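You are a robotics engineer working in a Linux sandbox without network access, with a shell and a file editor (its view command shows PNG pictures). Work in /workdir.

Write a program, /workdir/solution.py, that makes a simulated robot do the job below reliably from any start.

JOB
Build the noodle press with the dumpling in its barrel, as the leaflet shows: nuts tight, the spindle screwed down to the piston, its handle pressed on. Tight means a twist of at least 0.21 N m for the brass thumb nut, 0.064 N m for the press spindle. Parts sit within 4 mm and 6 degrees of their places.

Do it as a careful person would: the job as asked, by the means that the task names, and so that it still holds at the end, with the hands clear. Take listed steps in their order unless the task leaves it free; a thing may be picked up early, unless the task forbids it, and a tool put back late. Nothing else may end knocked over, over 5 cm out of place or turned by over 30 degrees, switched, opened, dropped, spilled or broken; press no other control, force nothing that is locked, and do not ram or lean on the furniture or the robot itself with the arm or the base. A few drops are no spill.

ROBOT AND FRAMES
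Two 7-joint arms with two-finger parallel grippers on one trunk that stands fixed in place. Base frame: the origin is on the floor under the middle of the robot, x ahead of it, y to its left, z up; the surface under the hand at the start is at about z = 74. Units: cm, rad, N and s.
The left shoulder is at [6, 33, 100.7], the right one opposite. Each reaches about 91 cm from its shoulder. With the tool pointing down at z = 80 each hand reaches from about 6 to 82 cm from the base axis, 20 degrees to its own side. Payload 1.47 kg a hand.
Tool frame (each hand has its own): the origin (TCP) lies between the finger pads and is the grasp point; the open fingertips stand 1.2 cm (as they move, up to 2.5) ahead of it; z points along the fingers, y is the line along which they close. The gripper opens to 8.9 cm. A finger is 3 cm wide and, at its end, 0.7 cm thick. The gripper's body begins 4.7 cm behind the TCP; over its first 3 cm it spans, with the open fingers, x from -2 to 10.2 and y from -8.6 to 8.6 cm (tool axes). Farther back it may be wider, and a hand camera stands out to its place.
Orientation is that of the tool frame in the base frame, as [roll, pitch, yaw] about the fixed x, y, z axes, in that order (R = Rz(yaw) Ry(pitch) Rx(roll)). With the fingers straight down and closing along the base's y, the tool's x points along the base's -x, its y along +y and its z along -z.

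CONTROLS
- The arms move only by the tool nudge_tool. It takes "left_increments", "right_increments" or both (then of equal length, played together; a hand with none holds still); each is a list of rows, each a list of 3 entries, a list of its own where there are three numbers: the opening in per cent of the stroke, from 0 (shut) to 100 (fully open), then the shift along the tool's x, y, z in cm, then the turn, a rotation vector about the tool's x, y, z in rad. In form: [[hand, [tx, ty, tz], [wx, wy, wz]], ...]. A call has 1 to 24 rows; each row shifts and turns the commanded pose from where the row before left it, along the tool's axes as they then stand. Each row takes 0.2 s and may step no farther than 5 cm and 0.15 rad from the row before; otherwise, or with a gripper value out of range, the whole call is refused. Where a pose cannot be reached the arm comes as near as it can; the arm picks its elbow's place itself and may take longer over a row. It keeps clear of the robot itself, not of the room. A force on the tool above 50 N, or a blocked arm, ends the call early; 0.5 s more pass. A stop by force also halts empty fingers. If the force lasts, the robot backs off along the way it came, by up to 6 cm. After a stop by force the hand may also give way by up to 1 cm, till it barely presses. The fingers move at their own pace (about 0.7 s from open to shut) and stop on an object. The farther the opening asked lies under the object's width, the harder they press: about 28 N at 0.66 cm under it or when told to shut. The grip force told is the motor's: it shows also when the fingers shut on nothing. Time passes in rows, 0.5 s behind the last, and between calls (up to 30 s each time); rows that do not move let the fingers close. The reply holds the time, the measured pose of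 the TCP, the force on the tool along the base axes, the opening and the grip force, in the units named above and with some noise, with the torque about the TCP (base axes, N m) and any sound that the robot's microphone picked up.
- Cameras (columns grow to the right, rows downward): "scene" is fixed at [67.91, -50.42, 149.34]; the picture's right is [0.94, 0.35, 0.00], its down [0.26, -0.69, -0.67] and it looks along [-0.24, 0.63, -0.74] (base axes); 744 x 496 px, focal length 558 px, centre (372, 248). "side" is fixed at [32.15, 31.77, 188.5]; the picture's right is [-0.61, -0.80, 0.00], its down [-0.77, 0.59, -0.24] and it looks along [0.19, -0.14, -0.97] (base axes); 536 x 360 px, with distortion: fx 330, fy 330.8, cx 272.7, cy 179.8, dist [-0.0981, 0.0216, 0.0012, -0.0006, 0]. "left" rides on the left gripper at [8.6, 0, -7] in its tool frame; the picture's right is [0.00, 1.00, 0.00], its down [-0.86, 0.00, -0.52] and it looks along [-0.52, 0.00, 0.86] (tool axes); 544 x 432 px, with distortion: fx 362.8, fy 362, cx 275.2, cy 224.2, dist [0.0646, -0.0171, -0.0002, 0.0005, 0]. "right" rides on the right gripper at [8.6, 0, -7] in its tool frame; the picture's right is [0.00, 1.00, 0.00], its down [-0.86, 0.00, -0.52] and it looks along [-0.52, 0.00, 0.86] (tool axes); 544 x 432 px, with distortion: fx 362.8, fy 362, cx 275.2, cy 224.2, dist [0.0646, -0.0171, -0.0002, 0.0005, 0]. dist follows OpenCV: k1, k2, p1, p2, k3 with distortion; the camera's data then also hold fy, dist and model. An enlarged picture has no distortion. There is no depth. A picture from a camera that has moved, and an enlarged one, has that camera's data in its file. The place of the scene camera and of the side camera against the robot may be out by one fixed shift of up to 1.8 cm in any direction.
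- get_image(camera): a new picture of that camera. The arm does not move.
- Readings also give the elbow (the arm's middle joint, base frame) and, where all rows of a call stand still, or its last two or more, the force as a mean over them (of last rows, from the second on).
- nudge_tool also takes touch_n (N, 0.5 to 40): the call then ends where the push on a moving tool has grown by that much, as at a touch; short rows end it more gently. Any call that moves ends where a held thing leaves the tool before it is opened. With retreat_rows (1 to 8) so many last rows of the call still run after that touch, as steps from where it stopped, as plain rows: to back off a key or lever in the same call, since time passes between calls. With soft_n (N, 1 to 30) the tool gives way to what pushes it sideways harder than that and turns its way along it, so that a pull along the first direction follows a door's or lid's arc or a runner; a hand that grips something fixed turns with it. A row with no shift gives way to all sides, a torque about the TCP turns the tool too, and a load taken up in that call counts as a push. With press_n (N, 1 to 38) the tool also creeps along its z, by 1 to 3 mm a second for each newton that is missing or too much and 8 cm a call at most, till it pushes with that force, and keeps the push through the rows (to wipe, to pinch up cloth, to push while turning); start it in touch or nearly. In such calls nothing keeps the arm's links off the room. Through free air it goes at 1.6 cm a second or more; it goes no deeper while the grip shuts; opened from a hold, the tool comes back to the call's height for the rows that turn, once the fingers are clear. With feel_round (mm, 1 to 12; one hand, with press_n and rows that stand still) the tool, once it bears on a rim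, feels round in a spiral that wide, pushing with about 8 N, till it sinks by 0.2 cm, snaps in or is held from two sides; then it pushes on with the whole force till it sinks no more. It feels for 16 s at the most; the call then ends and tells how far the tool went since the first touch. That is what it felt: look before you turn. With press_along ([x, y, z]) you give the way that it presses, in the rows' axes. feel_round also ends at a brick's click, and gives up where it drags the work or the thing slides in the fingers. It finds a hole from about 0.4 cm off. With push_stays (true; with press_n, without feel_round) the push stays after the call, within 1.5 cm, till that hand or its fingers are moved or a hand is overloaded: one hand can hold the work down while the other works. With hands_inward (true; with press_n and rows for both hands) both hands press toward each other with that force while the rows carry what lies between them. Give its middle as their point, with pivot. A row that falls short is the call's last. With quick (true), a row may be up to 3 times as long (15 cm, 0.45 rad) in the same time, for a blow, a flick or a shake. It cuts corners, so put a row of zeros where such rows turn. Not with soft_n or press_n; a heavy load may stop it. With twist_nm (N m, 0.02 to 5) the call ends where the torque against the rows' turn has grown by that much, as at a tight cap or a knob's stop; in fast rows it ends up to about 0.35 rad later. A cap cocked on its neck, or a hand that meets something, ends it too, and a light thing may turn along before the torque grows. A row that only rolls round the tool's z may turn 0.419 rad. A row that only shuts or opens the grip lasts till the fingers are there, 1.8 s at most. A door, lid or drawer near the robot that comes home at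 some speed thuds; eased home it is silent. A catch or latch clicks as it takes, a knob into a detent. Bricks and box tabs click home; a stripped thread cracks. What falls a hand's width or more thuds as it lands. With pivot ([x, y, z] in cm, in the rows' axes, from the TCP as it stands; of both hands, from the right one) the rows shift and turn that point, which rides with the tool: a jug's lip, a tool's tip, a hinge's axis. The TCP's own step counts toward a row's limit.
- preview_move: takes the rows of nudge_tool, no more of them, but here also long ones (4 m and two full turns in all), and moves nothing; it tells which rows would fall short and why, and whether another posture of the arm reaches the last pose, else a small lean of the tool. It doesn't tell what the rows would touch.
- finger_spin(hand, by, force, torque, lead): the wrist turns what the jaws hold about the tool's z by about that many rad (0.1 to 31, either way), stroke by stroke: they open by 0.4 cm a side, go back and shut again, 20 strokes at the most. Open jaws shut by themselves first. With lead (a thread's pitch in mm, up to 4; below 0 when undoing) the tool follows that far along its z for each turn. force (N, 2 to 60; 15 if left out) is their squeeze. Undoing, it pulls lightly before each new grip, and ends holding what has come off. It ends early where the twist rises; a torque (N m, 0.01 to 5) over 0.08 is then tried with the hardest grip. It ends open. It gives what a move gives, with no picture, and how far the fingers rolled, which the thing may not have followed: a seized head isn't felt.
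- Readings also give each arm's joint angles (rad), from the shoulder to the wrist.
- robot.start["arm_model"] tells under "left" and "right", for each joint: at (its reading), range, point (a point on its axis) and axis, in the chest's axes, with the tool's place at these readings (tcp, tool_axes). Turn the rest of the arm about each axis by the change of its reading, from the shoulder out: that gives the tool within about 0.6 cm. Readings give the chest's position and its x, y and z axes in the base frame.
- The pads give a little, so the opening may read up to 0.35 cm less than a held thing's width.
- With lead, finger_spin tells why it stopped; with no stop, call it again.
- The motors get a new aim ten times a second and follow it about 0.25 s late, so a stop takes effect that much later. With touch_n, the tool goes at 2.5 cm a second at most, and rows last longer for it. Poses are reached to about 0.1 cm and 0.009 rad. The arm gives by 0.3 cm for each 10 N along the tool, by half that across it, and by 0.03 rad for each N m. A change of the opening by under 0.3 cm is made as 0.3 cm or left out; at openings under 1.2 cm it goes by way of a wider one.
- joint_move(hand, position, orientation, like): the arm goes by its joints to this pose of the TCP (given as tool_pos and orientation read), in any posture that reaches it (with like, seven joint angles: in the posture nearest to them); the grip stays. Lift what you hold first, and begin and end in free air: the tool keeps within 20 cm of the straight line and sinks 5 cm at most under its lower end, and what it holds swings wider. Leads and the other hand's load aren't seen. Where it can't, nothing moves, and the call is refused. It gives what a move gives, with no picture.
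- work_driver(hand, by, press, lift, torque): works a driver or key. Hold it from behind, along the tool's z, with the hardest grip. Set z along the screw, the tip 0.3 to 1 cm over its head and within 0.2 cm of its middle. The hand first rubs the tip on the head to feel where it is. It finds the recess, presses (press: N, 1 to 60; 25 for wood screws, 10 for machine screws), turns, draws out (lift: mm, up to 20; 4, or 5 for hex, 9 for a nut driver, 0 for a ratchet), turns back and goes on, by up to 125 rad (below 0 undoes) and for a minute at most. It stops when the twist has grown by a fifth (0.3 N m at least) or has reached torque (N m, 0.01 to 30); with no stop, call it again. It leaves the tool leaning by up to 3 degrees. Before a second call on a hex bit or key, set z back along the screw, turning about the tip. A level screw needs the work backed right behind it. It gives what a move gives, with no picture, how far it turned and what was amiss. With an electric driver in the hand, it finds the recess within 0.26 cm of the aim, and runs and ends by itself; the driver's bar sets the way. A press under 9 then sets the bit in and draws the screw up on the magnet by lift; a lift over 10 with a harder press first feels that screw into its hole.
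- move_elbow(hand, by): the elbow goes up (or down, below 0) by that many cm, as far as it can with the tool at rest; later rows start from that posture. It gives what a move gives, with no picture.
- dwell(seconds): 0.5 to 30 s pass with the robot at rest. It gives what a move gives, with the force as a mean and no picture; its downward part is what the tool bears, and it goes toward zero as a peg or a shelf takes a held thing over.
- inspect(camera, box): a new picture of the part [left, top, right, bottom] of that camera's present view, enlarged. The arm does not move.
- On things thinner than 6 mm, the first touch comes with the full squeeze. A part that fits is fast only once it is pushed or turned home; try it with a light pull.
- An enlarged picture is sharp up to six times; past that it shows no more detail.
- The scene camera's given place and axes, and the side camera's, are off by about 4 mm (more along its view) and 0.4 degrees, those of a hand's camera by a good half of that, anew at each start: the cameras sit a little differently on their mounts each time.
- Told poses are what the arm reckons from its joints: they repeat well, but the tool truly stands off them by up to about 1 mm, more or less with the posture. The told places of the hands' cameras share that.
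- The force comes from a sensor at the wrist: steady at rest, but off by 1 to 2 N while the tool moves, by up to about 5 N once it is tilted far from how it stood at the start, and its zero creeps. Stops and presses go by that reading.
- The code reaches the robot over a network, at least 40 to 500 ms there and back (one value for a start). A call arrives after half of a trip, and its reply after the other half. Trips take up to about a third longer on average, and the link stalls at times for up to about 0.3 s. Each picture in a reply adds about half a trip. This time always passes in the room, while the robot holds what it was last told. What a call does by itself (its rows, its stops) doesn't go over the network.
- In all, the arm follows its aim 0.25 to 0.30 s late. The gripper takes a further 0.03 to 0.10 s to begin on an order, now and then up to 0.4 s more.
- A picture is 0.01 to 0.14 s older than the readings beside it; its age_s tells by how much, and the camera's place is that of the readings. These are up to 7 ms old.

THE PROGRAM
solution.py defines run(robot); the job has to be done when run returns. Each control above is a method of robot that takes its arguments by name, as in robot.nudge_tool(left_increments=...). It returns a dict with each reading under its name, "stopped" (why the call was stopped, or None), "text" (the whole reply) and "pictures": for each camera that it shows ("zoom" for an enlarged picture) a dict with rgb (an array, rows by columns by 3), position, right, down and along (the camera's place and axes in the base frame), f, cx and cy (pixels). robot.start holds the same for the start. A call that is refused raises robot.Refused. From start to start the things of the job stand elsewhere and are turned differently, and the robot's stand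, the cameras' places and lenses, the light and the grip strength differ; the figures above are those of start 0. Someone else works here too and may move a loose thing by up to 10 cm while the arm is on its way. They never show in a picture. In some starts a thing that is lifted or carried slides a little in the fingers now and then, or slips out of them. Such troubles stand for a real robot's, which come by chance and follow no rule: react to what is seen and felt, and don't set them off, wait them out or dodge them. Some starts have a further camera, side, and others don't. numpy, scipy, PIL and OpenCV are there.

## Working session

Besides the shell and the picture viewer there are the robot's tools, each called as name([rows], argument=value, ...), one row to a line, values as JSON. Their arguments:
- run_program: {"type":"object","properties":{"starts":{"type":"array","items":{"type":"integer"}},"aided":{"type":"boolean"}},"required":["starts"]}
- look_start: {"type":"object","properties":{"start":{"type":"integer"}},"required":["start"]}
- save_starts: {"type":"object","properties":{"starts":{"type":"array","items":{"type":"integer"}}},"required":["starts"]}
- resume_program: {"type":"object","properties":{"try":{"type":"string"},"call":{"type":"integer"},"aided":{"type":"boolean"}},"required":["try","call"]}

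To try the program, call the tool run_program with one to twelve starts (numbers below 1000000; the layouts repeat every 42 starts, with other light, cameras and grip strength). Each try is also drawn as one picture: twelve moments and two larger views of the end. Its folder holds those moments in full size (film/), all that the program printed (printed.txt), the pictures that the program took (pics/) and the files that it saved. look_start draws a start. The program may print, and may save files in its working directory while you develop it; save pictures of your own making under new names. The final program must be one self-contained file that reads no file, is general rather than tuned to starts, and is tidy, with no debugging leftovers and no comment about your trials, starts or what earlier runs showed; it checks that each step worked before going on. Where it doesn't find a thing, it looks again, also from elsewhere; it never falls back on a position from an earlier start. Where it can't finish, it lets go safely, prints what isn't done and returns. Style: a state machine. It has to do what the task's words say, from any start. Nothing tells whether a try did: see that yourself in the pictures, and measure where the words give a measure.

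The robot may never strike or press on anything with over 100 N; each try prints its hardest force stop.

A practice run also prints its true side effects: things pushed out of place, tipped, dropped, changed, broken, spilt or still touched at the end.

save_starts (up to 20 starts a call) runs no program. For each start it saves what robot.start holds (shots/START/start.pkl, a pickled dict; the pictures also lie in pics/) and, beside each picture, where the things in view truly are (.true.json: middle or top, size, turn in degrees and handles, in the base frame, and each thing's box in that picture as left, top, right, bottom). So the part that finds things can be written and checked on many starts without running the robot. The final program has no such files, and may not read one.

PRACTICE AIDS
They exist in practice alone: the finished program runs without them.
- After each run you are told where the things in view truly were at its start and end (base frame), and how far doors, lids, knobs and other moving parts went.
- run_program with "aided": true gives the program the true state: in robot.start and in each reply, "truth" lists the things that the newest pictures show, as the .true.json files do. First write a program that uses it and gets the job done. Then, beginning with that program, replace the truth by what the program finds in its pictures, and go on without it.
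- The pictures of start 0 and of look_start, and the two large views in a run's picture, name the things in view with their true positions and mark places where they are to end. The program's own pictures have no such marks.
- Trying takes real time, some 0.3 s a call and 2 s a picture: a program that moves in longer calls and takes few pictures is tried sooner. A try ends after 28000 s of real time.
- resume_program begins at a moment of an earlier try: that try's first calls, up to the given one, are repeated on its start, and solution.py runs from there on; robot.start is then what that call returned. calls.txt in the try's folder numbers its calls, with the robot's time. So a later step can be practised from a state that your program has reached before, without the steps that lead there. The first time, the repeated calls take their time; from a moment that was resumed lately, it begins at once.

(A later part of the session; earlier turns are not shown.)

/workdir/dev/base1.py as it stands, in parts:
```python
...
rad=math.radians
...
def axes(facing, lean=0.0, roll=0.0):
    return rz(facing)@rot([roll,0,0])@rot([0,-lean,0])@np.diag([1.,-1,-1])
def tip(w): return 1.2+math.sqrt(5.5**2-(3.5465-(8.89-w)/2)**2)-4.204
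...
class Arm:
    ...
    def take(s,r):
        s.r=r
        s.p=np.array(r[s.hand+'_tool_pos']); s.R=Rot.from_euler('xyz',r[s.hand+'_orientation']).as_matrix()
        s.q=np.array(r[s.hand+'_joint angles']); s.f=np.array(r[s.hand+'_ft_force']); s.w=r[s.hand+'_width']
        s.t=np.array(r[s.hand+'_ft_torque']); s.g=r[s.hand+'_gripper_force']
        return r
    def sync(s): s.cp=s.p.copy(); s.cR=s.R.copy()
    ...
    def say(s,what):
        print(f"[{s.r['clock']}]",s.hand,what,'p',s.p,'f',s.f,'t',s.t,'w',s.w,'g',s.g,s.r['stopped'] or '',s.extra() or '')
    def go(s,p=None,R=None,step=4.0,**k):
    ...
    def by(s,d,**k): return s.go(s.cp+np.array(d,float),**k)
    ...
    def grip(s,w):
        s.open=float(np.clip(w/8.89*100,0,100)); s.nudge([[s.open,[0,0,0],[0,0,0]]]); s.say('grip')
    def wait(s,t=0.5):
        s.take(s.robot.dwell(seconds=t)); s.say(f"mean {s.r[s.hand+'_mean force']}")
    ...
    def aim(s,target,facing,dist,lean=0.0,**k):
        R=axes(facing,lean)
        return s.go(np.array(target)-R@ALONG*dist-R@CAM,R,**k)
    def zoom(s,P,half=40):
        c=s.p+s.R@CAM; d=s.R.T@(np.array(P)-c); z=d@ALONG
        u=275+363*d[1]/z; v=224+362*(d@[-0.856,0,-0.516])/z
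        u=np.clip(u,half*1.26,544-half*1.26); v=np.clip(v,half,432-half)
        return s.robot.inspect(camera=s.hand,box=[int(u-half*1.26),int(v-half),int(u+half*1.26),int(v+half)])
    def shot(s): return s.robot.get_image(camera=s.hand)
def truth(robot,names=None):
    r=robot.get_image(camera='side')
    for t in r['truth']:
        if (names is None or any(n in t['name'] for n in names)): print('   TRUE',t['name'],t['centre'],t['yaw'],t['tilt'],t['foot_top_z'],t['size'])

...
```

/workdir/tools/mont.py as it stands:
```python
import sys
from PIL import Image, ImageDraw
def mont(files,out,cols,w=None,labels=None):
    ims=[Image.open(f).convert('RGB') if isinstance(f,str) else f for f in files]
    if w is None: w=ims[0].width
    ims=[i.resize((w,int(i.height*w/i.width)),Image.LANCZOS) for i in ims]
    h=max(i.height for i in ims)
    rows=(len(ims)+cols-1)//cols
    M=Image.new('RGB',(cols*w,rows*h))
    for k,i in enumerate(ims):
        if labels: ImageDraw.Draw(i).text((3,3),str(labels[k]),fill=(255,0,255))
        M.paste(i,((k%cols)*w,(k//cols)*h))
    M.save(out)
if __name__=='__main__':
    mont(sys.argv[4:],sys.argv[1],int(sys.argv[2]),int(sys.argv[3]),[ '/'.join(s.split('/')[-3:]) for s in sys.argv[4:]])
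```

```bash
cd /workdir; cat > tools/log.sh <<'E'
#!/bin/bash
sed -e 's/\["stopped in row.*//' -e "s/; the commanded pose now lies on the row's line, as far along as the tool got//" -e 's/the force on the tool changed by as much as was asked/TOUCH/' -e 's/  */ /g' runs/$1*/printed.txt
E
chmod +x tools/log.sh; tools/log.sh 012 | grep -v 'leg \[72' | sed 's/q \[[^]]*\]//' | cut -c1-190 | head -64; python3 tools/mont.py v/a.png 3 544 $(ls runs/012_start0/pics/*left.png | grep -v /000) runs/012_start0/film/11*
```

```text
[3.0] left go err [ 0. -0.07 -0.06] [0.004 0.002 0. ]  p [50. 39.93 99.94] f [-0.1 0. 0.3] t [-0.01 -0.03 0.01] w 8.89 g 0.0 
[-0.525 -0. -0.851]
[4.4] left grip p [49.98 39.97 99.95] f [ 0. -0.2 0.4] t [0.02 0. 0.01] w 1.29 g 0.0 
[6.3] left go err [ 0.05 -0.1 -0.02] [-0.002 0.003 0.001]  p [41.09 48.1 81.57] f [ 0.3 -0.5 -0.6] t [ 0.02 -0.01 0.06] w 1.29 g 0.1 
[9.1] left go err [ 0.02 0. -0.08] [-0.004 0. 0. ]  p [43.68 48.2 77.25] f [ 0. -0.1 -0.3] t [-0.02 -0.02 0.02] w 1.29 g 0.1 
[10.3] left grip p [43.73 48.21 77.41] f [ 0. -0.6 2.4] t [ 0. -0.27 0.03] w 0.53 g 26.7 
[11.4] left mean [-0.12, -0.52, 2.51] p [43.74 48.21 77.41] f [-0.1 -0.4 2.6] t [-0.02 -0.29 0.01] w 0.53 g 25.9 
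[13.2] left go err [ 0.03 -0.08 0.08] [ 0.002 0.002 -0.001]  p [43.71 48.12 83.33] f [ 0.3 -0.2 -0.5] t [-0.01 0.05 0.02] w 0.46 g 25.8 
[14.3] left mean [0.43, -0.05, -0.81] p [43.7 48.12 83.3 ] f [ 0.4 -0.3 -0.9] t [0. 0.04 0.03] w 0.46 g 26.0 
 TRUE catch dish [49.2, 48.2, 80.7] -94.0 6 [79.3, 82.2] [10.4, 10.4, 1.7]
[17.7] left go err [-0.06 -0.09 0.07] [ 0.002 -0. 0.004]  p [55.3 24.91 83.4 ] f [ 1. 0. -1.] t [-0.03 0.1 0.01] w 0.46 g 26.1 
[18.9] left go err [ 0.03 -0.06 0.23] [ 0.01 0.002 -0.001]  p [55.39 24.94 79.06] f [ 0.3 -0.4 0.5] t [ 0. -0.19 0.05] w 0.46 g 26.4 
[21.6] left go err [ 0.06 -0.06 1.31] [ 0.019 -0. 0. ]  p [55.42 24.94 78.64] f [0.1 0.4 1.2] t [-0.06 -0.18 0.02] w 0.49 g 26.3 stopped in row 10 (left hand): TOUCH 
[22.7] left mean [0.7, 0.42, 1.34] p [55.39 24.89 78.76] f [1. 0.2 1.6] t [-0.03 -0.21 0.04] w 0.49 g 26.2 
 TRUE catch dish [61.0, 24.9, 76.5] -94.0 3 [75.3, 77.6] [10.4, 10.4, 1.7]
[23.9] left grip p [55.37 24.98 78.64] f [ 0.4 -0.4 -0.1] t [0.02 0.03 0.04] w 1.29 g 0.1 
[25.1] left go err [0.01 0.02 0.05] [-0.015 0.001 -0.003]  p [52.28 24.96 83.79] f [ 0.6 -0.3 -0.3] t [0.01 0.04 0.04] w 1.29 g 0.2 
 TRUE catch dish [61.0, 24.9, 76.2] -94.0 0 [75.4, 77.1] [10.4, 10.4, 1.7]
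[31.7] left go err [0.33 0.08 0.14] [ 0.018 -0.005 -0. ]  p [ 45.33 48.08 103.14] f [ 0.2 0. -0.1] t [0.01 0.03 0.01] w 1.29 g 0.1 
[36.5] right go err [-0.04 -0.1 0.05] [-0.001 -0. -0.002]  p [ 49.96 -20.1 108.05] f [ 0.4 -0.2 0.6] t [0.02 0.08 0.01] w 8.89 g 0.2 
[37.7] right grip p [ 49.96 -20.05 108.04] f [0.3 0.6 0.1] t [-0.09 0.06 -0.02] w 3.04 g 0.0 
[39.7] right go err [-0.03 0.05 -0.04] [-0.001 -0.001 -0. ]  p [ 68.12 -11.29 102.91] f [0.8 0.7 0.4] t [-0.09 0.12 -0.02] w 3.04 g 0.1 
[40.9] right go err [-0.1 -0.01 -0.06] [-0.002 -0. 0.001]  p [ 68.05 -11.35 94.89] f [0.6 0.6 0.3] t [-0.07 0.1 -0.02] w 3.04 g 0.1 
[42.1] right go err [-0.01 0.01 0.03] [-0.001 -0. -0. ]  p [71.61 -8.9 90.74] f [0.3 0.8 0.6] t [-0.11 0.07 -0.05] w 3.04 g 0.1 
[43.4] right grip p [71.61 -8.91 90.7 ] f [0.4 0.8 0. ] t [-0.05 0.05 -0.04] w 0.8 g 28.0 
[44.8] right go err [-0.05 0.01 0.03] [-0.003 -0.001 0.001]  p [71.57 -8.9 94.74] f [ 0.9 0.6 -1.4] t [-0.06 0.13 0. ] w 0.8 g 27.9 
[46.0] right go err [-0.1 0.01 -0.05] [-0.001 -0.001 0.001]  p [ 71.52 -8.9 102.66] f [ 0.2 0.9 -1.5] t [-0.11 0.05 -0.07] w 0.8 g 27.8 
[48.5] right go err [-0.09 0.03 0. ] [-0.002 -0.003 0.001]  p [ 67.82 24.62 102.7 ] f [ 0.3 0.8 -1.1] t [-0.11 0.09 -0.05] w 0.8 g 27.7 
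[49.8] right go err [-0.09 0.08 0.01] [-0.001 -0. -0. ]  p [67.82 24.67 93.91] f [ 0.8 0.8 -0.9] t [-0.12 0.15 -0.03] w 0.8 g 27.6 
[55.5] right fine 4 [ 0.01 0.02 -0.05] p [67.92 24.61 93.85] f [ 0.3 0.6 -1.3] t [-0.07 0.07 -0.05] w 0.8 g 27.6 
[62.8] right go err [0.02 0.06 0.35] [-0.003 -0. 0.001]  p [67.93 24.65 91.65] f [0.7 0.7 0.7] t [-0.04 0.07 -0.01] w 0.8 g 27.6 stopped in row 7 (right hand): TOUCH 
[63.9] right mean [0.64, 0.78, 0.72] p [67.93 24.66 91.65] f [0.7 0.9 0.5] t [-0.07 0.07 -0.04] w 0.8 g 28.1 
[66.2] right press p [67.97 24.74 91.68] f [-1.2 -0.6 13.2] t [-0.21 0.15 -0.05] w 0.8 g 27.8 
[68.2] right grip p [67.97 24.73 91.68] f [0.2 0.6 0.7] t [-0.09 0.08 -0.04] w 3.0 g 0.0 
[69.7] right go err [-0.01 -0.1 -1.49] [-0.002 -0.014 -0.002]  p [63.91 21.8 95.14] f [ 0.6 0.9 -0.2] t [-0.09 0.05 -0.05] w 3.0 g 0.0 
[70.7] right go err [ 0. 0.02 -0.04] [ 0. -0.003 -0.001]  p [ 63.91 21.82 103.1 ] f [ 0.9 0.2 -0.3] t [0.01 0.09 0.03] w 3.0 g 0.0 
 TRUE press leg [68.4, 25.0, 85.4] -90.0 0 [75.5, 95.4] [1.7, 1.7, 19.9]
[71.7] right grip p [ 63.92 21.79 103.17] f [0.2 0.8 0.4] t [-0.09 0.05 -0.07] w 3.0 g 0.0 
[73.7] right go err [ 0.01 0.06 -0.03] [0.006 0.004 0.003]  p [ 67.43 -2.22 102.92] f [ 0.7 1.3 -0.4] t [-0.1 0.04 -0.1 ] w 3.0 g 0.0 
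[74.8] right go err [ 0. -0.05 0.08] [0.004 0.002 0.003]  p [67.42 -2.33 95.03] f [0.2 0.4 0.6] t [-0.05 0.08 -0.05] w 3.0 g 0.1 
[76.2] right go err [ 0. 0.03 -0.02] [ 0.002 -0.001 0.004]  p [71.52 -1.15 90.69] f [ 0. 1.5 -0.1] t [-0.14 -0.01 -0.16] w 3.0 g 0.0 
[77.4] right grip p [71.53 -1.15 90.67] f [0.2 0.8 0.1] t [-0.11 0.02 -0.1 ] w 0.76 g 27.8 
[78.8] right go err [-0.03 0. 0. ] [ 0.003 -0.001 0.003]  p [71.49 -1.18 94.71] f [ 0.5 0.5 -1.3] t [-0.06 0.08 -0.05] w 0.76 g 27.5 
[79.8] right go err [-0.02 -0.04 -0.08] [ 0.002 -0.003 0.003]  p [ 71.5 -1.22 102.63] f [ 0. 0.5 -1.7] t [-0.05 0.01 -0.05] w 0.76 g 27.8 
[82.2] right go err [ 0.09 -0.08 0.08] [ 0.002 -0.003 0.002]  p [ 57.13 30.78 102.75] f [ 0.3 0.7 -0.9] t [-0.14 0.05 -0.06] w 0.76 g 28.2 
[83.6] right go err [ 0.01 -0.05 0.03] [ 0.004 -0.003 0.002]  p [57.05 30.81 93.9 ] f [ 0. -0.1 -1.8] t [ 0. -0.01 -0.01] w 0.76 g 28.4 
[92.2] right fine 5 [ 0.02 -0.01 -0.01] p [57.06 30.85 93.86] f [ 0.4 0.9 -1.3] t [-0.12 0.07 -0.04] w 0.76 g 28.3 
[99.5] right go err [ 0.02 -0.09 0.4 ] [0.002 0.001 0.002]  p [57.06 30.77 91.67] f [1.2 0. 1.3] t [-0.18 0.01 -0.03] w 0.76 g 28.0 stopped in row 6 (right hand): TOUCH 
[100.6] right mean [0.87, -0.41, 0.76] p [57.05 30.81 91.67] f [ 0.9 -0.6 0.8] t [-0.27 -0.02 -0.05] w 0.76 g 28.1 
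[102.8] right press p [57.16 30.87 91.65] f [-0.5 -1.8 13.3] t [-0.34 0. -0.07] w 0.76 g 27.9 
[104.9] right grip p [57.15 30.88 91.65] f [0.3 0.9 0.4] t [-0.12 0.05 -0.05] w 3.0 g 0.1 
[106.3] right go err [-0.08 -0.01 -1.6 ] [ 0.001 -0.014 0.001]  p [53.58 27.36 95. ] f [ 0.3 0.8 -0.1] t [-0.09 0.04 -0.06] w 3.0 g 0.2 
[107.3] right go err [0.02 0.07 0.19] [-0.002 0. -0. ]  p [ 53.6 27.43 103.19] f [0.7 0.5 0.3] t [-0.07 0.09 0.01] w 3.0 g 0.0 
 TRUE press leg [57.6, 31.2, 85.4] -60.0 0 [75.5, 95.4] [1.7, 1.7, 19.9]
 TRUE press leg [68.4, 25.0, 85.4] -90.0 0 [75.5, 95.4] [1.7, 1.7, 19.9]
[108.3] right grip p [ 53.61 27.43 103.16] f [0.6 0.8 0.4] t [-0.1 0.08 -0.02] w 3.0 g 0.0 
[110.3] right go err [-0.01 0.14 0.19] [ 0.006 0.001 -0.002]  p [ 67.24 6.64 103.14] f [0.3 0.8 0.1] t [-0.08 0.04 -0.09] w 3.0 g 0.1 
[111.4] right go err [0.07 0.03 0.25] [ 0.004 0.004 -0.003]  p [67.32 6.53 95.2 ] f [0. 0.5 0.4] t [-0.06 0.03 -0.06] w 3.0 g 0.0 
[113.4] right go err [0.03 0.11 0.29] [-0.001 0.002 0.003]  p [71.52 6.61 91. ] f [0.3 0.5 0.6] t [-0.05 0.09 -0.07] w 3.0 g 0.2 
[115.2] right grip p [71.56 6.52 91.01] f [-0.3 0.2 1.8] t [-0.06 0.03 -0.06] w 0.8 g 27.9 
[116.6] right go err [-0.04 0.01 -0.02] [0. 0. 0.]  p [71.48 6.62 94.98] f [ 0.3 0.5 -1.5] t [-0.05 0.04 -0.05] w 0.8 g 28.0 
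[117.7] right go err [ 0.03 0. -0.11] [ 0. -0.003 -0.001]  p [ 71.55 6.61 102.89] f [ 0. 0.4 -1. ] t [-0.03 0.07 -0.04] w 0.8 g 28.0 
[119.9] right go err [-0.04 -0.06 -0.02] [ 0.005 -0.005 -0.005]  p [ 57.17 18.07 102.99] f [ 0.7 0.8 -1.5] t [-0.1 0.08 0. ] w 0.8 g 28.2 
[121.2] right go err [ 0.04 -0.15 -0.13] [ 0.003 -0.005 -0.004]  p [57.25 17.98 94.08] f [ 0.5 0.4 -1.5] t [-0.05 0.08 0.03] w 0.8 g 27.9 
```

View /workdir/v/a.png

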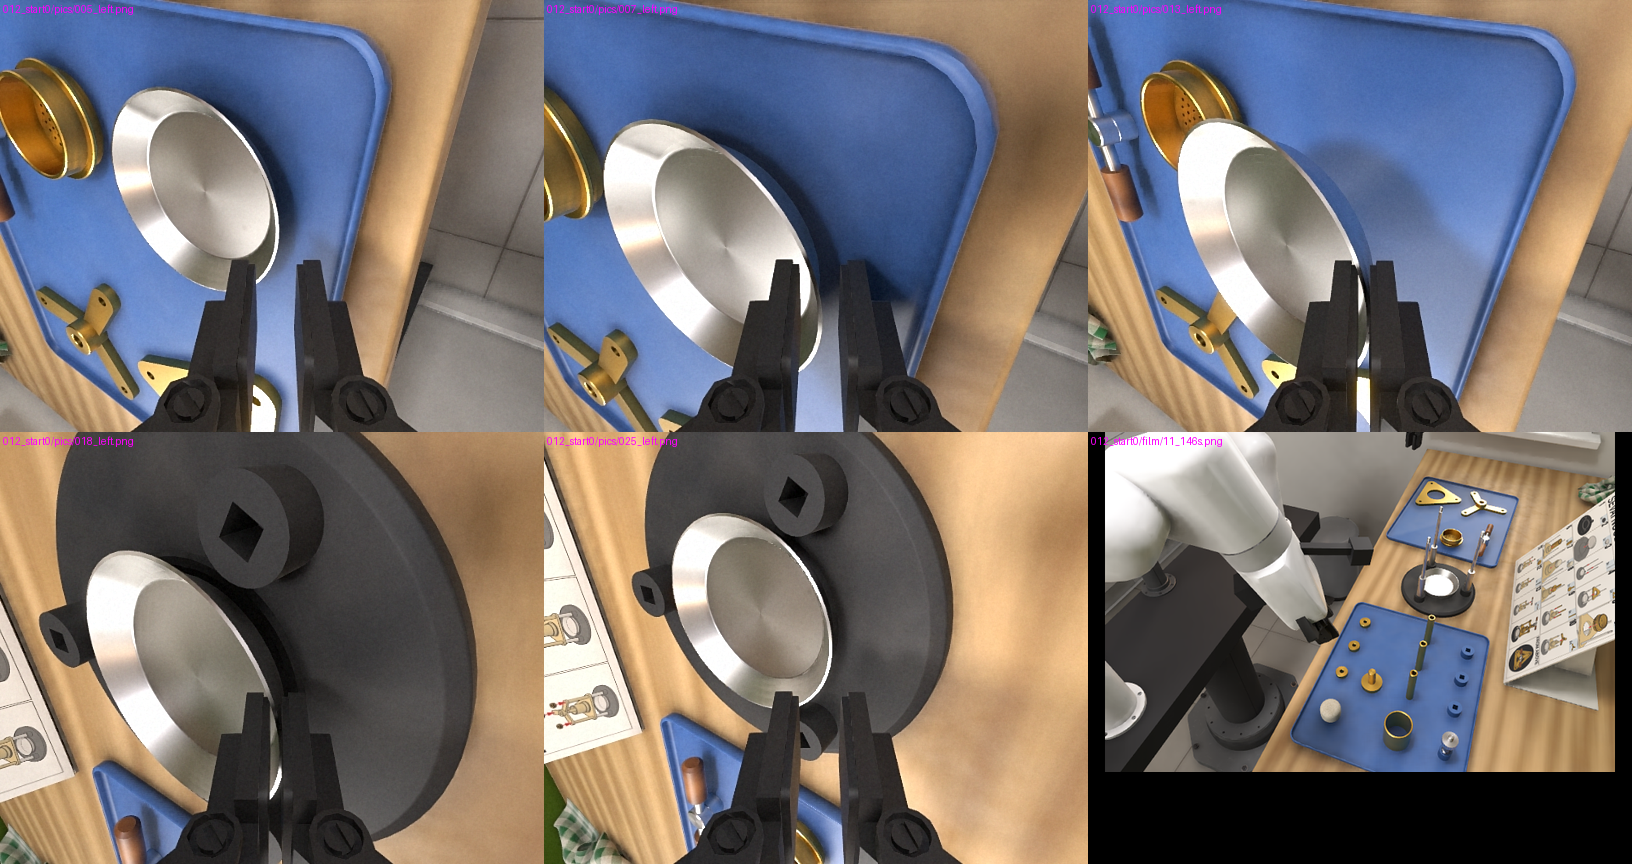

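```bash
cd /workdir; cat > dev/t5.py <<'E'
def run(robot):
    L=Arm(robot,'left'); Q=Arm(robot,'right')
    F=np.array([61.2,25,0])
    L.grip(8.89)
    L.aim([61.2,25,95.4],rad(60),24); L.shot()
    L.aim([57.6,31.24,95.4],rad(60),18); L.zoom([57.6,31.24,95.4],36)
    # plate: box middle is 1.8 from the hub toward the far corner
    a=rad(-4); P=np.array([52.4,68.5,0])-1.8*np.array([math.cos(a),math.sin(a),0])
    L.go([50,50,103],axes(rad(56)))
    L.aim(P+[0,0,75.2],rad(56),24); L.shot()
    L.grip(2.5)
    z=74.55+tip(3.0)
    L.go(P+[0,0,z+3],axes(rad(56))); L.go(P+[0,0,z],step=0.5,touch_n=5)
    L.grip(3.6); L.grip(4.2); L.grip(5.0); L.grip(8.89); L.wait(); L.shot()
    L.by([0,0,1],step=0.3); L.wait(); truth(robot,['plate'])
    L.by([0,0,3],step=1); L.wait(); truth(robot,['plate']); L.shot()
E
cat dev/base1.py dev/t5.py > solution.py
```

```text
(no output)
```

resume_program(try="012_start0", call=91, aided=true)

```text
start 0: the program ran to its end; ended at 169 s after 24 calls; force stops 0; side effects: none; picture: runs/013_start0/film.png
truly, at the start (base frame, cm): cast iron press foot middle [61.2, 25.0, 75.6], turned -90.0 degrees; catch dish middle [49.5, 48.2, 75.2], turned -94.0 degrees; three-cornered plate middle [52.4, 68.5, 74.8], turned -94.0 degrees; three-armed yoke middle [67.8, 67.3, 75.4], turned -94.0 degrees; press leg middle [72.2, 6.5, 84.4], turned -90.0 degrees; brass sleeve middle [62.7, 6.5, 79.1], turned -90.0 degrees; press leg middle [72.2, -1.0, 84.4], turned -90.0 degrees; brass sleeve middle [62.7, -1.0, 79.1], turned -90.0 degrees; press leg middle [72.2, -8.5, 84.4], turned -90.0 degrees; brass sleeve middle [62.7, -8.5, 79.1], turned -90.0 degrees; holed die cup middle [60.4, 46.3, 75.6], turned -94.0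 degrees; press barrel middle [62.7, -18.0, 77.5], turned -90.0 degrees; rice dumpling middle [48.7, -18.0, 76.1], turned -90.0 degrees; press piston middle [54.2, -8.5, 77.0], turned -90.0 degrees; brass thumb nut middle [47.2, 6.5, 75.1], turned -90.0 degrees; brass thumb nut middle [47.2, -1.0, 75.1], turned -90.0 degrees
truly, at the end (base frame, cm): cast iron press foot middle [61.2, 25.0, 75.6], turned -90.0 degrees; catch dish middle [61.1, 25.1, 76.2], turned -96.0 degrees; three-cornered plate middle [52.5, 68.8, 74.8], turned -94.0 degrees; three-armed yoke middle [67.8, 67.3, 75.4], turned -94.0 degrees; press leg middle [57.6, 18.8, 85.4], turned -30.0 degrees; brass sleeve middle [62.7, 6.5, 79.1], turned -90.0 degrees; press leg middle [57.6, 31.2, 85.4], turned -60.0 degrees; brass sleeve middle [62.7, -1.0, 79.1], turned -90.0 degrees; press leg middle [68.4, 25.0, 85.4], turned -90.0 degrees; brass sleeve middle [62.7, -8.5, 79.1], turned -90.0 degrees; holed die cup middle [60.4, 46.3, 75.6], turned -94.0 degrees; press barrel middle [62.7, -18.0, 77.5], turned -90.0 degrees; rice dumpling middle [48.7, -18.0, 76.1], turned -90.0 degrees; press piston middle [54.2, -8.5, 77.0], turned -90.0 degrees; brass thumb nut middle [47.2, 6.5, 75.1], turned -90.0 degrees; brass thumb nut middle [47.2, -1.0, 75.1], turned -90.0 degrees
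063] q [ 3.02 -0.72 -2.98  0.78  3.01 -1.66 -2.04] p [ 54.98  36.48 105.25] f [0.3 0.1 0.5] t [-0.01  0.05  0.  ] w 8.89 g 0.1  ['left hand out of reach, approached as far as the arm can: row 1 (row 1: joint 1, 3, 5, 6 at its end (1 is at the shoulder); short by 1.9 cm and 0.035 rad)']
[151.6] left go err [-0.05  0.06  0.13] [0.001 0.009 0.002] q [ 2.48 -0.6  -2.57  1.11  2.83 -1.51 -2.33] p [ 49.95  50.06 103.13] f [ 0.5 -0.2  0.4] t [ 0.02  0.06 -0.01] w 8.89 g 0.1  
[153.4] left go err [-1.18 -8.1   5.45] [0.002 0.007 0.002] q [ 2.44 -1.13 -2.44  0.44  2.51 -1.66 -2.59] p [51.54 63.66 94.19] f [ 0.3 -0.1  0.2] t [0.02 0.06 0.01] w 8.89 g 0.0  ['left hand out of reach, approached as far as the arm can: row 5 (row 5: joint 6 at its end (1 is at the shoulder); short by 2.4 cm and 0.0 rad)']
[155.2] left grip p [51.51 63.64 94.2 ] f [ 0.3 -0.3  0. ] t [0.03 0.05 0.01] w 2.47 g 0.0  
[156.6] left go err [-0.03  0.    0.05] [-0.004 -0.002 -0.007] q [ 2.3  -1.31 -2.37  0.58  2.39 -1.41 -2.6 ] p [50.57 68.63 80.06] f [0.4 0.  0.5] t [0.   0.05 0.01] w 2.47 g 0.1  
[158.4] left go err [-0.07 -0.06 -0.04] [-0.004 -0.002 -0.007] q [ 2.28 -1.33 -2.36  0.64  2.36 -1.34 -2.57] p [50.53 68.57 76.97] f [ 0.1 -0.4  0.3] t [0.05 0.01 0.  ] w 2.47 g 0.0  
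[159.5] left grip p [50.63 68.61 76.98] f [0.3 0.  0.3] t [0.   0.05 0.  ] w 3.57 g 0.0  
[160.5] left grip p [50.61 68.62 76.97] f [0.1 0.3 0. ] t [0.   0.07 0.  ] w 4.1 g 0.0  
[161.5] left grip p [50.61 68.6  76.84] f [ 0.  -0.4 -3.3] t [0.03 0.04 0.01] w 5.02 g 0.0  
[162.8] left grip p [50.59 68.64 77.04] f [ 0.5 -0.2  0.2] t [0.02 0.08 0.  ] w 8.89 g 0.4  
[163.9] left mean [0.49, -0.23, 0.25] p [50.58 68.63 77.01] f [ 0.5 -0.4  0.3] t [0.06 0.07 0.  ] w 8.89 g 0.1  
[165.4] left go err [0.03 0.05 0.04] [0.002 0.    0.   ] q [ 2.29 -1.34 -2.34  0.61  2.35 -1.38 -2.58] p [50.56 68.62 78.01] f [ 0.2 -0.1  0.1] t [0.01 0.02 0.01] w 8.89 g 0.0  
[166.6] left mean [0.07, -0.02, 0.09] p [50.56 68.63 78.01] f [0.2 0.2 0.3] t [-0.03  0.02  0.01] w 8.89 g 0.3  
   TRUE three-cornered plate [52.5, 68.8, 74.8] -94.0 0 [74.4, 75.2] [15.7, 14.0, 0.8]
[167.9] left go err [ 0.07 -0.05  0.09] [ 0.002 -0.     0.001] q [ 2.3  -1.31 -2.31  0.56  2.34 -1.44 -2.59] p [50.6  68.52 81.06] f [ 0.1 -0.5  0. ] t [0.07 0.02 0.  ] w 8.89 g 0.0  
[169.1] left mean [0.37, -0.43, 0.05] p [50.56 68.57 81.02] f [ 0.3 -0.5  0.1] t [0.07 0.05 0.  ] w 8.89 g 0.0  
   TRUE three-cornered plate [52.5, 68.8, 74.8] -94.0 0 [74.4, 75.2] [15.7, 14.0, 0.8]
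```

```bash
cd /workdir; tools/log.sh 012 | grep 'left go' | cut -c1-130;  python3 tools/mont.py v/a.png 3 544 $(ls runs/013_start0/pics/*left.png | grep -v /000) runs/013_start0/film/11*; ls runs/013_start0/pics
```

```text
[3.0] left go err [ 0. -0.07 -0.06] [0.004 0.002 0. ] q [ 0.72 -0.16 -0.83 2.06 -0.12 1.19 -1.63] p [50. 39.93 99.94] f [-0.1 0. 0
[6.3] left go err [ 0.05 -0.1 -0.02] [-0.002 0.003 0.001] q [ 0.8 -0.29 -1.52 2.91 -0.48 -0.18 -1.86] p [41.09 48.1 81.57] f [ 0.3
[9.1] left go err [ 0.02 0. -0.08] [-0.004 0. 0. ] q [ 1.64 -0.36 -2.22 2.83 -0.13 -0.36 -2.11] p [43.68 48.2 77.25] f [ 0. -0.1 -
[13.2] left go err [ 0.03 -0.08 0.08] [ 0.002 0.002 -0.001] q [ 0.81 -0.3 -1.44 2.84 -0.44 -0.11 -1.82] p [43.71 48.12 83.33] f [ 
[17.7] left go err [-0.06 -0.09 0.07] [ 0.002 -0. 0.004] q [ 2.87 -0.36 -2.4 2.25 1.72 -0.44 -3.07] p [55.3 24.91 83.4 ] f [ 1. 0.
[18.9] left go err [ 0.03 -0.06 0.23] [ 0.01 0.002 -0.001] q [ 2.8 -0.51 -2.34 2.36 1.25 -0.54 -2.64] p [55.39 24.94 79.06] f [ 0.
[21.6] left go err [ 0.06 -0.06 1.31] [ 0.019 -0. 0. ] q [ 2.78 -0.53 -2.33 2.37 1.19 -0.56 -2.59] p [55.42 24.94 78.64] f [0.1 0.
[25.1] left go err [0.01 0.02 0.05] [-0.015 0.001 -0.003] q [ 2.62 -0.33 -2.12 2.4 1.6 -0.48 -2.91] p [52.28 24.96 83.79] f [ 0.6 
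[31.7] left go err [0.33 0.08 0.14] [ 0.018 -0.005 -0. ] q [ 2.18 -0.47 -2.22 1.42 2.77 -1.45 -1.97] p [ 45.33 48.08 103.14] f [ 0
118_left.json
118_left.png
120_zoom.json
120_zoom.png
123_left.json
123_left.png
134_left.json
134_left.png
137_side.json
137_side.png
140_side.json
140_side.png
141_left.json
141_left.png
```

View /workdir/v/a.png

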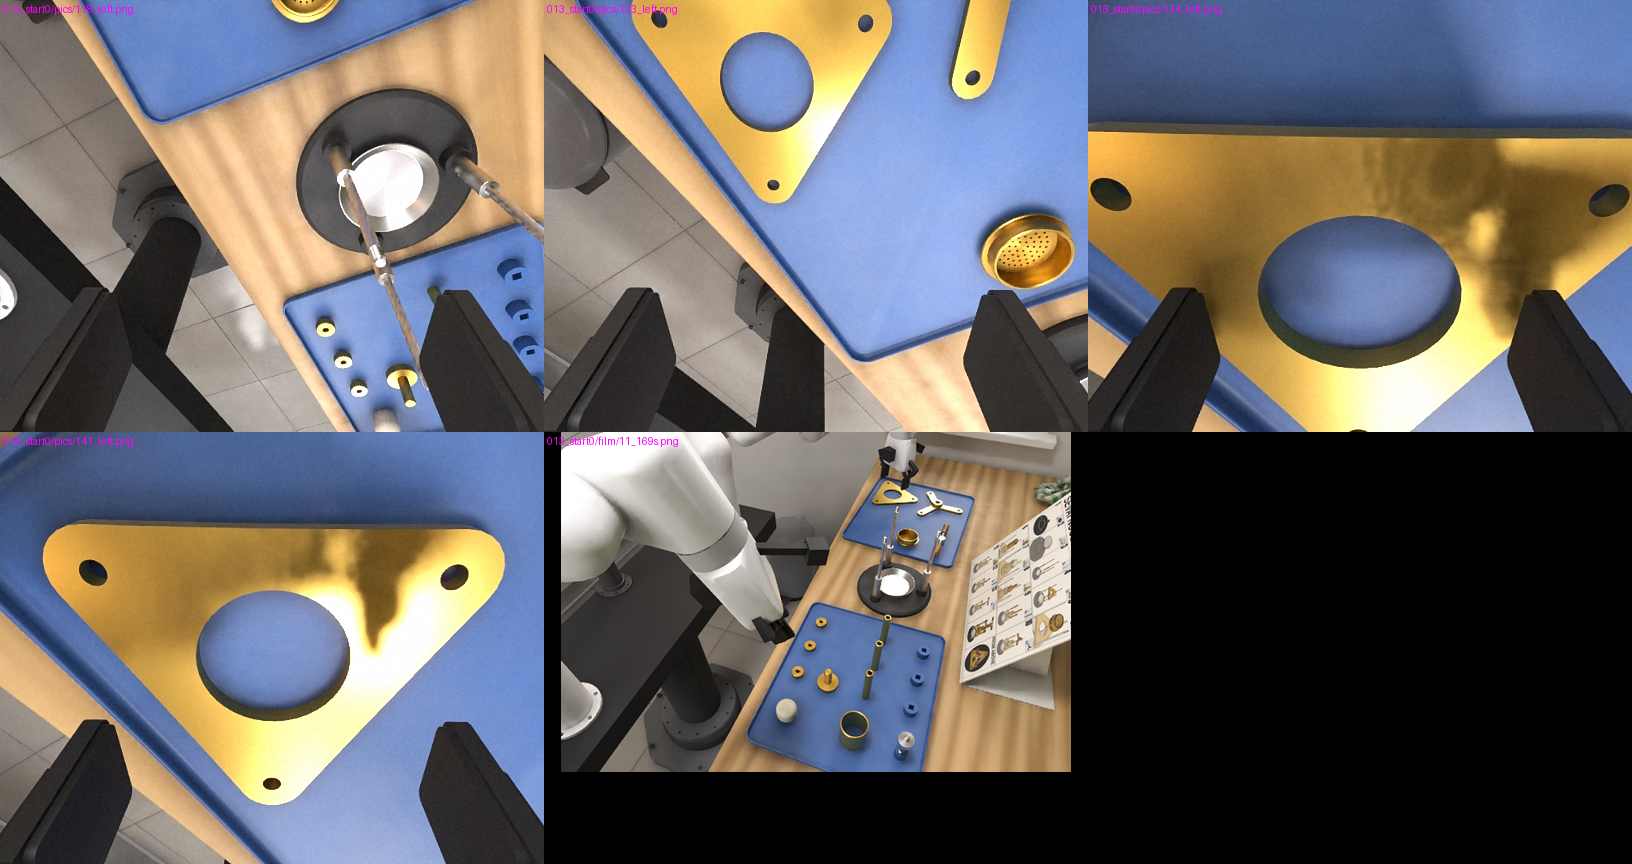

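```bash
cd /workdir; cat >> dev/base1.py <<'E'
def jm(a,p,R,like):
    a.take(a.robot.joint_move(hand=a.hand,position=list(map(float,p)),orientation=Rot.from_matrix(R).as_euler('xyz').tolist(),like=like)); a.sync(); a.say(f'jm {a.q}')
def pol(r,a): return np.array([r*math.cos(rad(a)),r*math.sin(rad(a)),0])
E
cat > dev/t5.py <<'E'
def run(robot):
    L=Arm(robot,'left'); Q=Arm(robot,'right')
    F=np.array([61.2,25,0])
    jm(L,[45,45,105],axes(rad(60)),[-0.3,-0.2,0,2,0,1.3,0.7])
    L.grip(8.89)
    L.aim([61.2,25,95.4],rad(60),20); L.shot()
    L.aim([57.6,31.24,95.4],rad(60),18); L.zoom([57.6,31.24,95.4],36)
    P=np.array([52.4,68.5,0])-pol(1.8,-4)
    L.go([50,50,103],axes(rad(86)))
    L.aim(P+[0,0,75.2],rad(86),24); L.shot()
    L.grip(3.4)
    z=74.5+tip(2.5); G=P+pol(4.0,176)
    L.go(G+[0,0,z+3],axes(rad(86))); L.shot(); L.go(G+[0,0,z],step=0.5,touch_n=5)
    L.grip(0); L.wait(); L.shot()
    L.by([0,0,1],step=0.3); L.wait(); truth(robot,['plate'])
    L.by([0,0,3],step=1); L.wait(); truth(robot,['plate']); L.shot()
    L.go([48,55,101]); L.go(F+pol(3.93,180)+[0,0,100.5],axes(rad(90))); L.wait(); truth(robot,['plate']); L.shot()
E
cat dev/base1.py dev/t5.py > solution.py
```

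```text
(no output)
```

resume_program(try="012_start0", call=91, aided=true)

```text
start 0: the program ran to its end; ended at 178 s after 28 calls; force stops 0; side effects: press table is still touched; picture: runs/014_start0/film.png
truly, at the start (base frame, cm): cast iron press foot middle [61.2, 25.0, 75.6], turned -90.0 degrees; catch dish middle [49.5, 48.2, 75.2], turned -94.0 degrees; three-cornered plate middle [52.4, 68.5, 74.8], turned -94.0 degrees; three-armed yoke middle [67.8, 67.3, 75.4], turned -94.0 degrees; press leg middle [72.2, 6.5, 84.4], turned -90.0 degrees; brass sleeve middle [62.7, 6.5, 79.1], turned -90.0 degrees; press leg middle [72.2, -1.0, 84.4], turned -90.0 degrees; brass sleeve middle [62.7, -1.0, 79.1], turned -90.0 degrees; press leg middle [72.2, -8.5, 84.4], turned -90.0 degrees; brass sleeve middle [62.7, -8.5, 79.1], turned -90.0 degrees; holed die cup middle [60.4, 46.3, 75.6], turned -94.0 degrees; press barrel middle [62.7, -18.0, 77.5], turned -90.0 degrees; rice dumpling middle [48.7, -18.0, 76.1], turned -90.0 degrees; press piston middle [54.2, -8.5, 77.0], turned -90.0 degrees; brass thumb nut middle [47.2, 6.5, 75.1], turned -90.0 degrees; brass thumb nut middle [47.2, -1.0, 75.1], turned -90.0 degrees
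truly, at the end (base frame, cm): cast iron press foot middle [61.2, 25.0, 75.6], turned -90.0 degrees; catch dish middle [61.1, 25.1, 76.2], turned -96.0 degrees; three-cornered plate middle [63.0, 24.9, 98.1], turned -90.0 degrees; three-armed yoke middle [67.8, 67.3, 75.4], turned -94.0 degrees; press leg middle [57.6, 18.8, 85.4], turned -30.0 degrees; brass sleeve middle [62.7, 6.5, 79.1], turned -90.0 degrees; press leg middle [57.6, 31.2, 85.4], turned -60.0 degrees; brass sleeve middle [62.7, -1.0, 79.1], turned -90.0 degrees; press leg middle [68.4, 25.0, 85.4], turned -90.0 degrees; brass sleeve middle [62.7, -8.5, 79.1], turned -90.0 degrees; holed die cup middle [60.4, 46.3, 75.6], turned -94.0 degrees; press barrel middle [62.7, -18.0, 77.5], turned -90.0 degrees; rice dumpling middle [48.7, -18.0, 76.1], turned -90.0 degrees; press piston middle [54.2, -8.5, 77.0], turned -90.0 degrees; brass thumb nut middle [47.2, 6.5, 75.1], turned -90.0 degrees; brass thumb nut middle [47.2, -1.0, 75.1], turned -90.0 degrees
67 -0.03  1.33  1.09] p [ 57.94  31.83 103.7 ] f [ 0.3 -0.4  0.3] t [0.05 0.05 0.  ] w 8.89 g 0.1  
[157.2] left go err [-0.03  0.03  0.06] [-0.002  0.    -0.   ] q [-0.33 -0.03 -0.04  1.89  0.    1.28  1.13] p [ 49.97  50.03 103.06] f [ 0.3 -0.1  0.2] t [0.01 0.05 0.  ] w 8.89 g 0.0  
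[159.3] left go err [0.05 0.11 0.11] [-0.001 -0.     0.002] q [-0.61  0.5  -0.14  1.59  0.08  1.05  0.73] p [50.92 72.51 88.85] f [0.2 0.4 0.6] t [-0.06  0.02  0.  ] w 8.89 g 0.0  
[161.1] left grip p [50.85 72.48 88.81] f [0.1 0.2 0.1] t [-0.03  0.02  0.  ] w 3.34 g 0.1  
[162.3] left go err [-0.01  0.09  0.08] [-0.002  0.004  0.002] q [-0.59  0.46 -0.14  1.94  0.09  0.74  0.71] p [46.6  68.99 80.06] f [ 0.2 -0.3  0.2] t [0.03 0.03 0.01] w 3.34 g 0.1  
[164.3] left go err [-0.02  0.12  0.1 ] [ 0.     0.002 -0.   ] q [-0.6   0.52 -0.14  1.94  0.1   0.68  0.7 ] p [46.59 69.02 77.08] f [0.5 0.1 0.5] t [0.   0.08 0.01] w 3.34 g 0.0  
[165.3] left grip p [46.61 69.01 77.08] f [ 0.7 -0.3  0.2] t [ 0.02  0.01 -0.02] w 2.47 g 28.0  
[166.4] left mean [0.35, -0.53, 0.74] p [46.58 69.02 77.08] f [ 0.1 -0.6  0.9] t [-0.02  0.21  0.1 ] w 2.47 g 28.0  
[168.0] left go err [-0.01  0.   -0.07] [ 0.004 -0.     0.   ] q [-0.59  0.51 -0.14  1.94  0.1   0.71  0.71] p [46.58 69.02 78.01] f [ 0.4 -0.5 -4.6] t [ 0.07  0.22 -0.01] w 2.47 g 28.1  
[169.2] left mean [0.39, -0.28, -4.37] p [46.53 69.04 78.02] f [ 0.4 -0.2 -4.5] t [0.04 0.22 0.  ] w 2.47 g 28.6  
   TRUE three-cornered plate [52.3, 68.6, 75.7] -94.0 0 [75.3, 76.1] [15.7, 14.0, 0.8]
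[170.6] left go err [-0.06 -0.02 -0.05] [ 0.004 -0.     0.   ] q [-0.58  0.45 -0.15  1.93  0.09  0.78  0.72] p [46.53 69.   81.03] f [ 0.4  0.2 -4.3] t [0.   0.23 0.  ] w 2.47 g 27.8  
[171.7] left mean [0.32, 0.17, -4.33] p [46.53 68.99 81.05] f [ 0.2  0.2 -4.4] t [-0.01  0.21  0.  ] w 2.47 g 26.9  
   TRUE three-cornered plate [52.3, 68.6, 78.7] -94.0 0 [78.3, 79.2] [15.7, 14.0, 0.8]
[174.2] left go err [-0.05 -0.06  0.  ] [ 0.004 -0.     0.   ] q [-0.39 -0.01 -0.09  1.92 -0.    1.23  1.02] p [ 47.95  54.94 101.  ] f [ 0.3 -0.2 -4.1] t [0.03 0.22 0.  ] w 2.47 g 28.1  
[176.6] left go err [-0.04 -0.07 -0.08] [-0.001 -0.     0.003] q [-0.05  0.14  0.22  1.76 -0.03  1.24  1.75] p [ 57.23  24.93 100.42] f [-0.1  0.  -3.6] t [0.01 0.18 0.  ] w 2.47 g 28.4  
[177.7] left mean [0.42, -0.22, -4.13] p [ 57.23  24.96 100.38] f [ 0.5 -0.2 -4.2] t [0.04 0.24 0.01] w 2.47 g 27.8  
   TRUE three-cornered plate [63.0, 24.9, 98.1] -90.0 0 [97.6, 98.5] [15.7, 14.0, 0.8]
```

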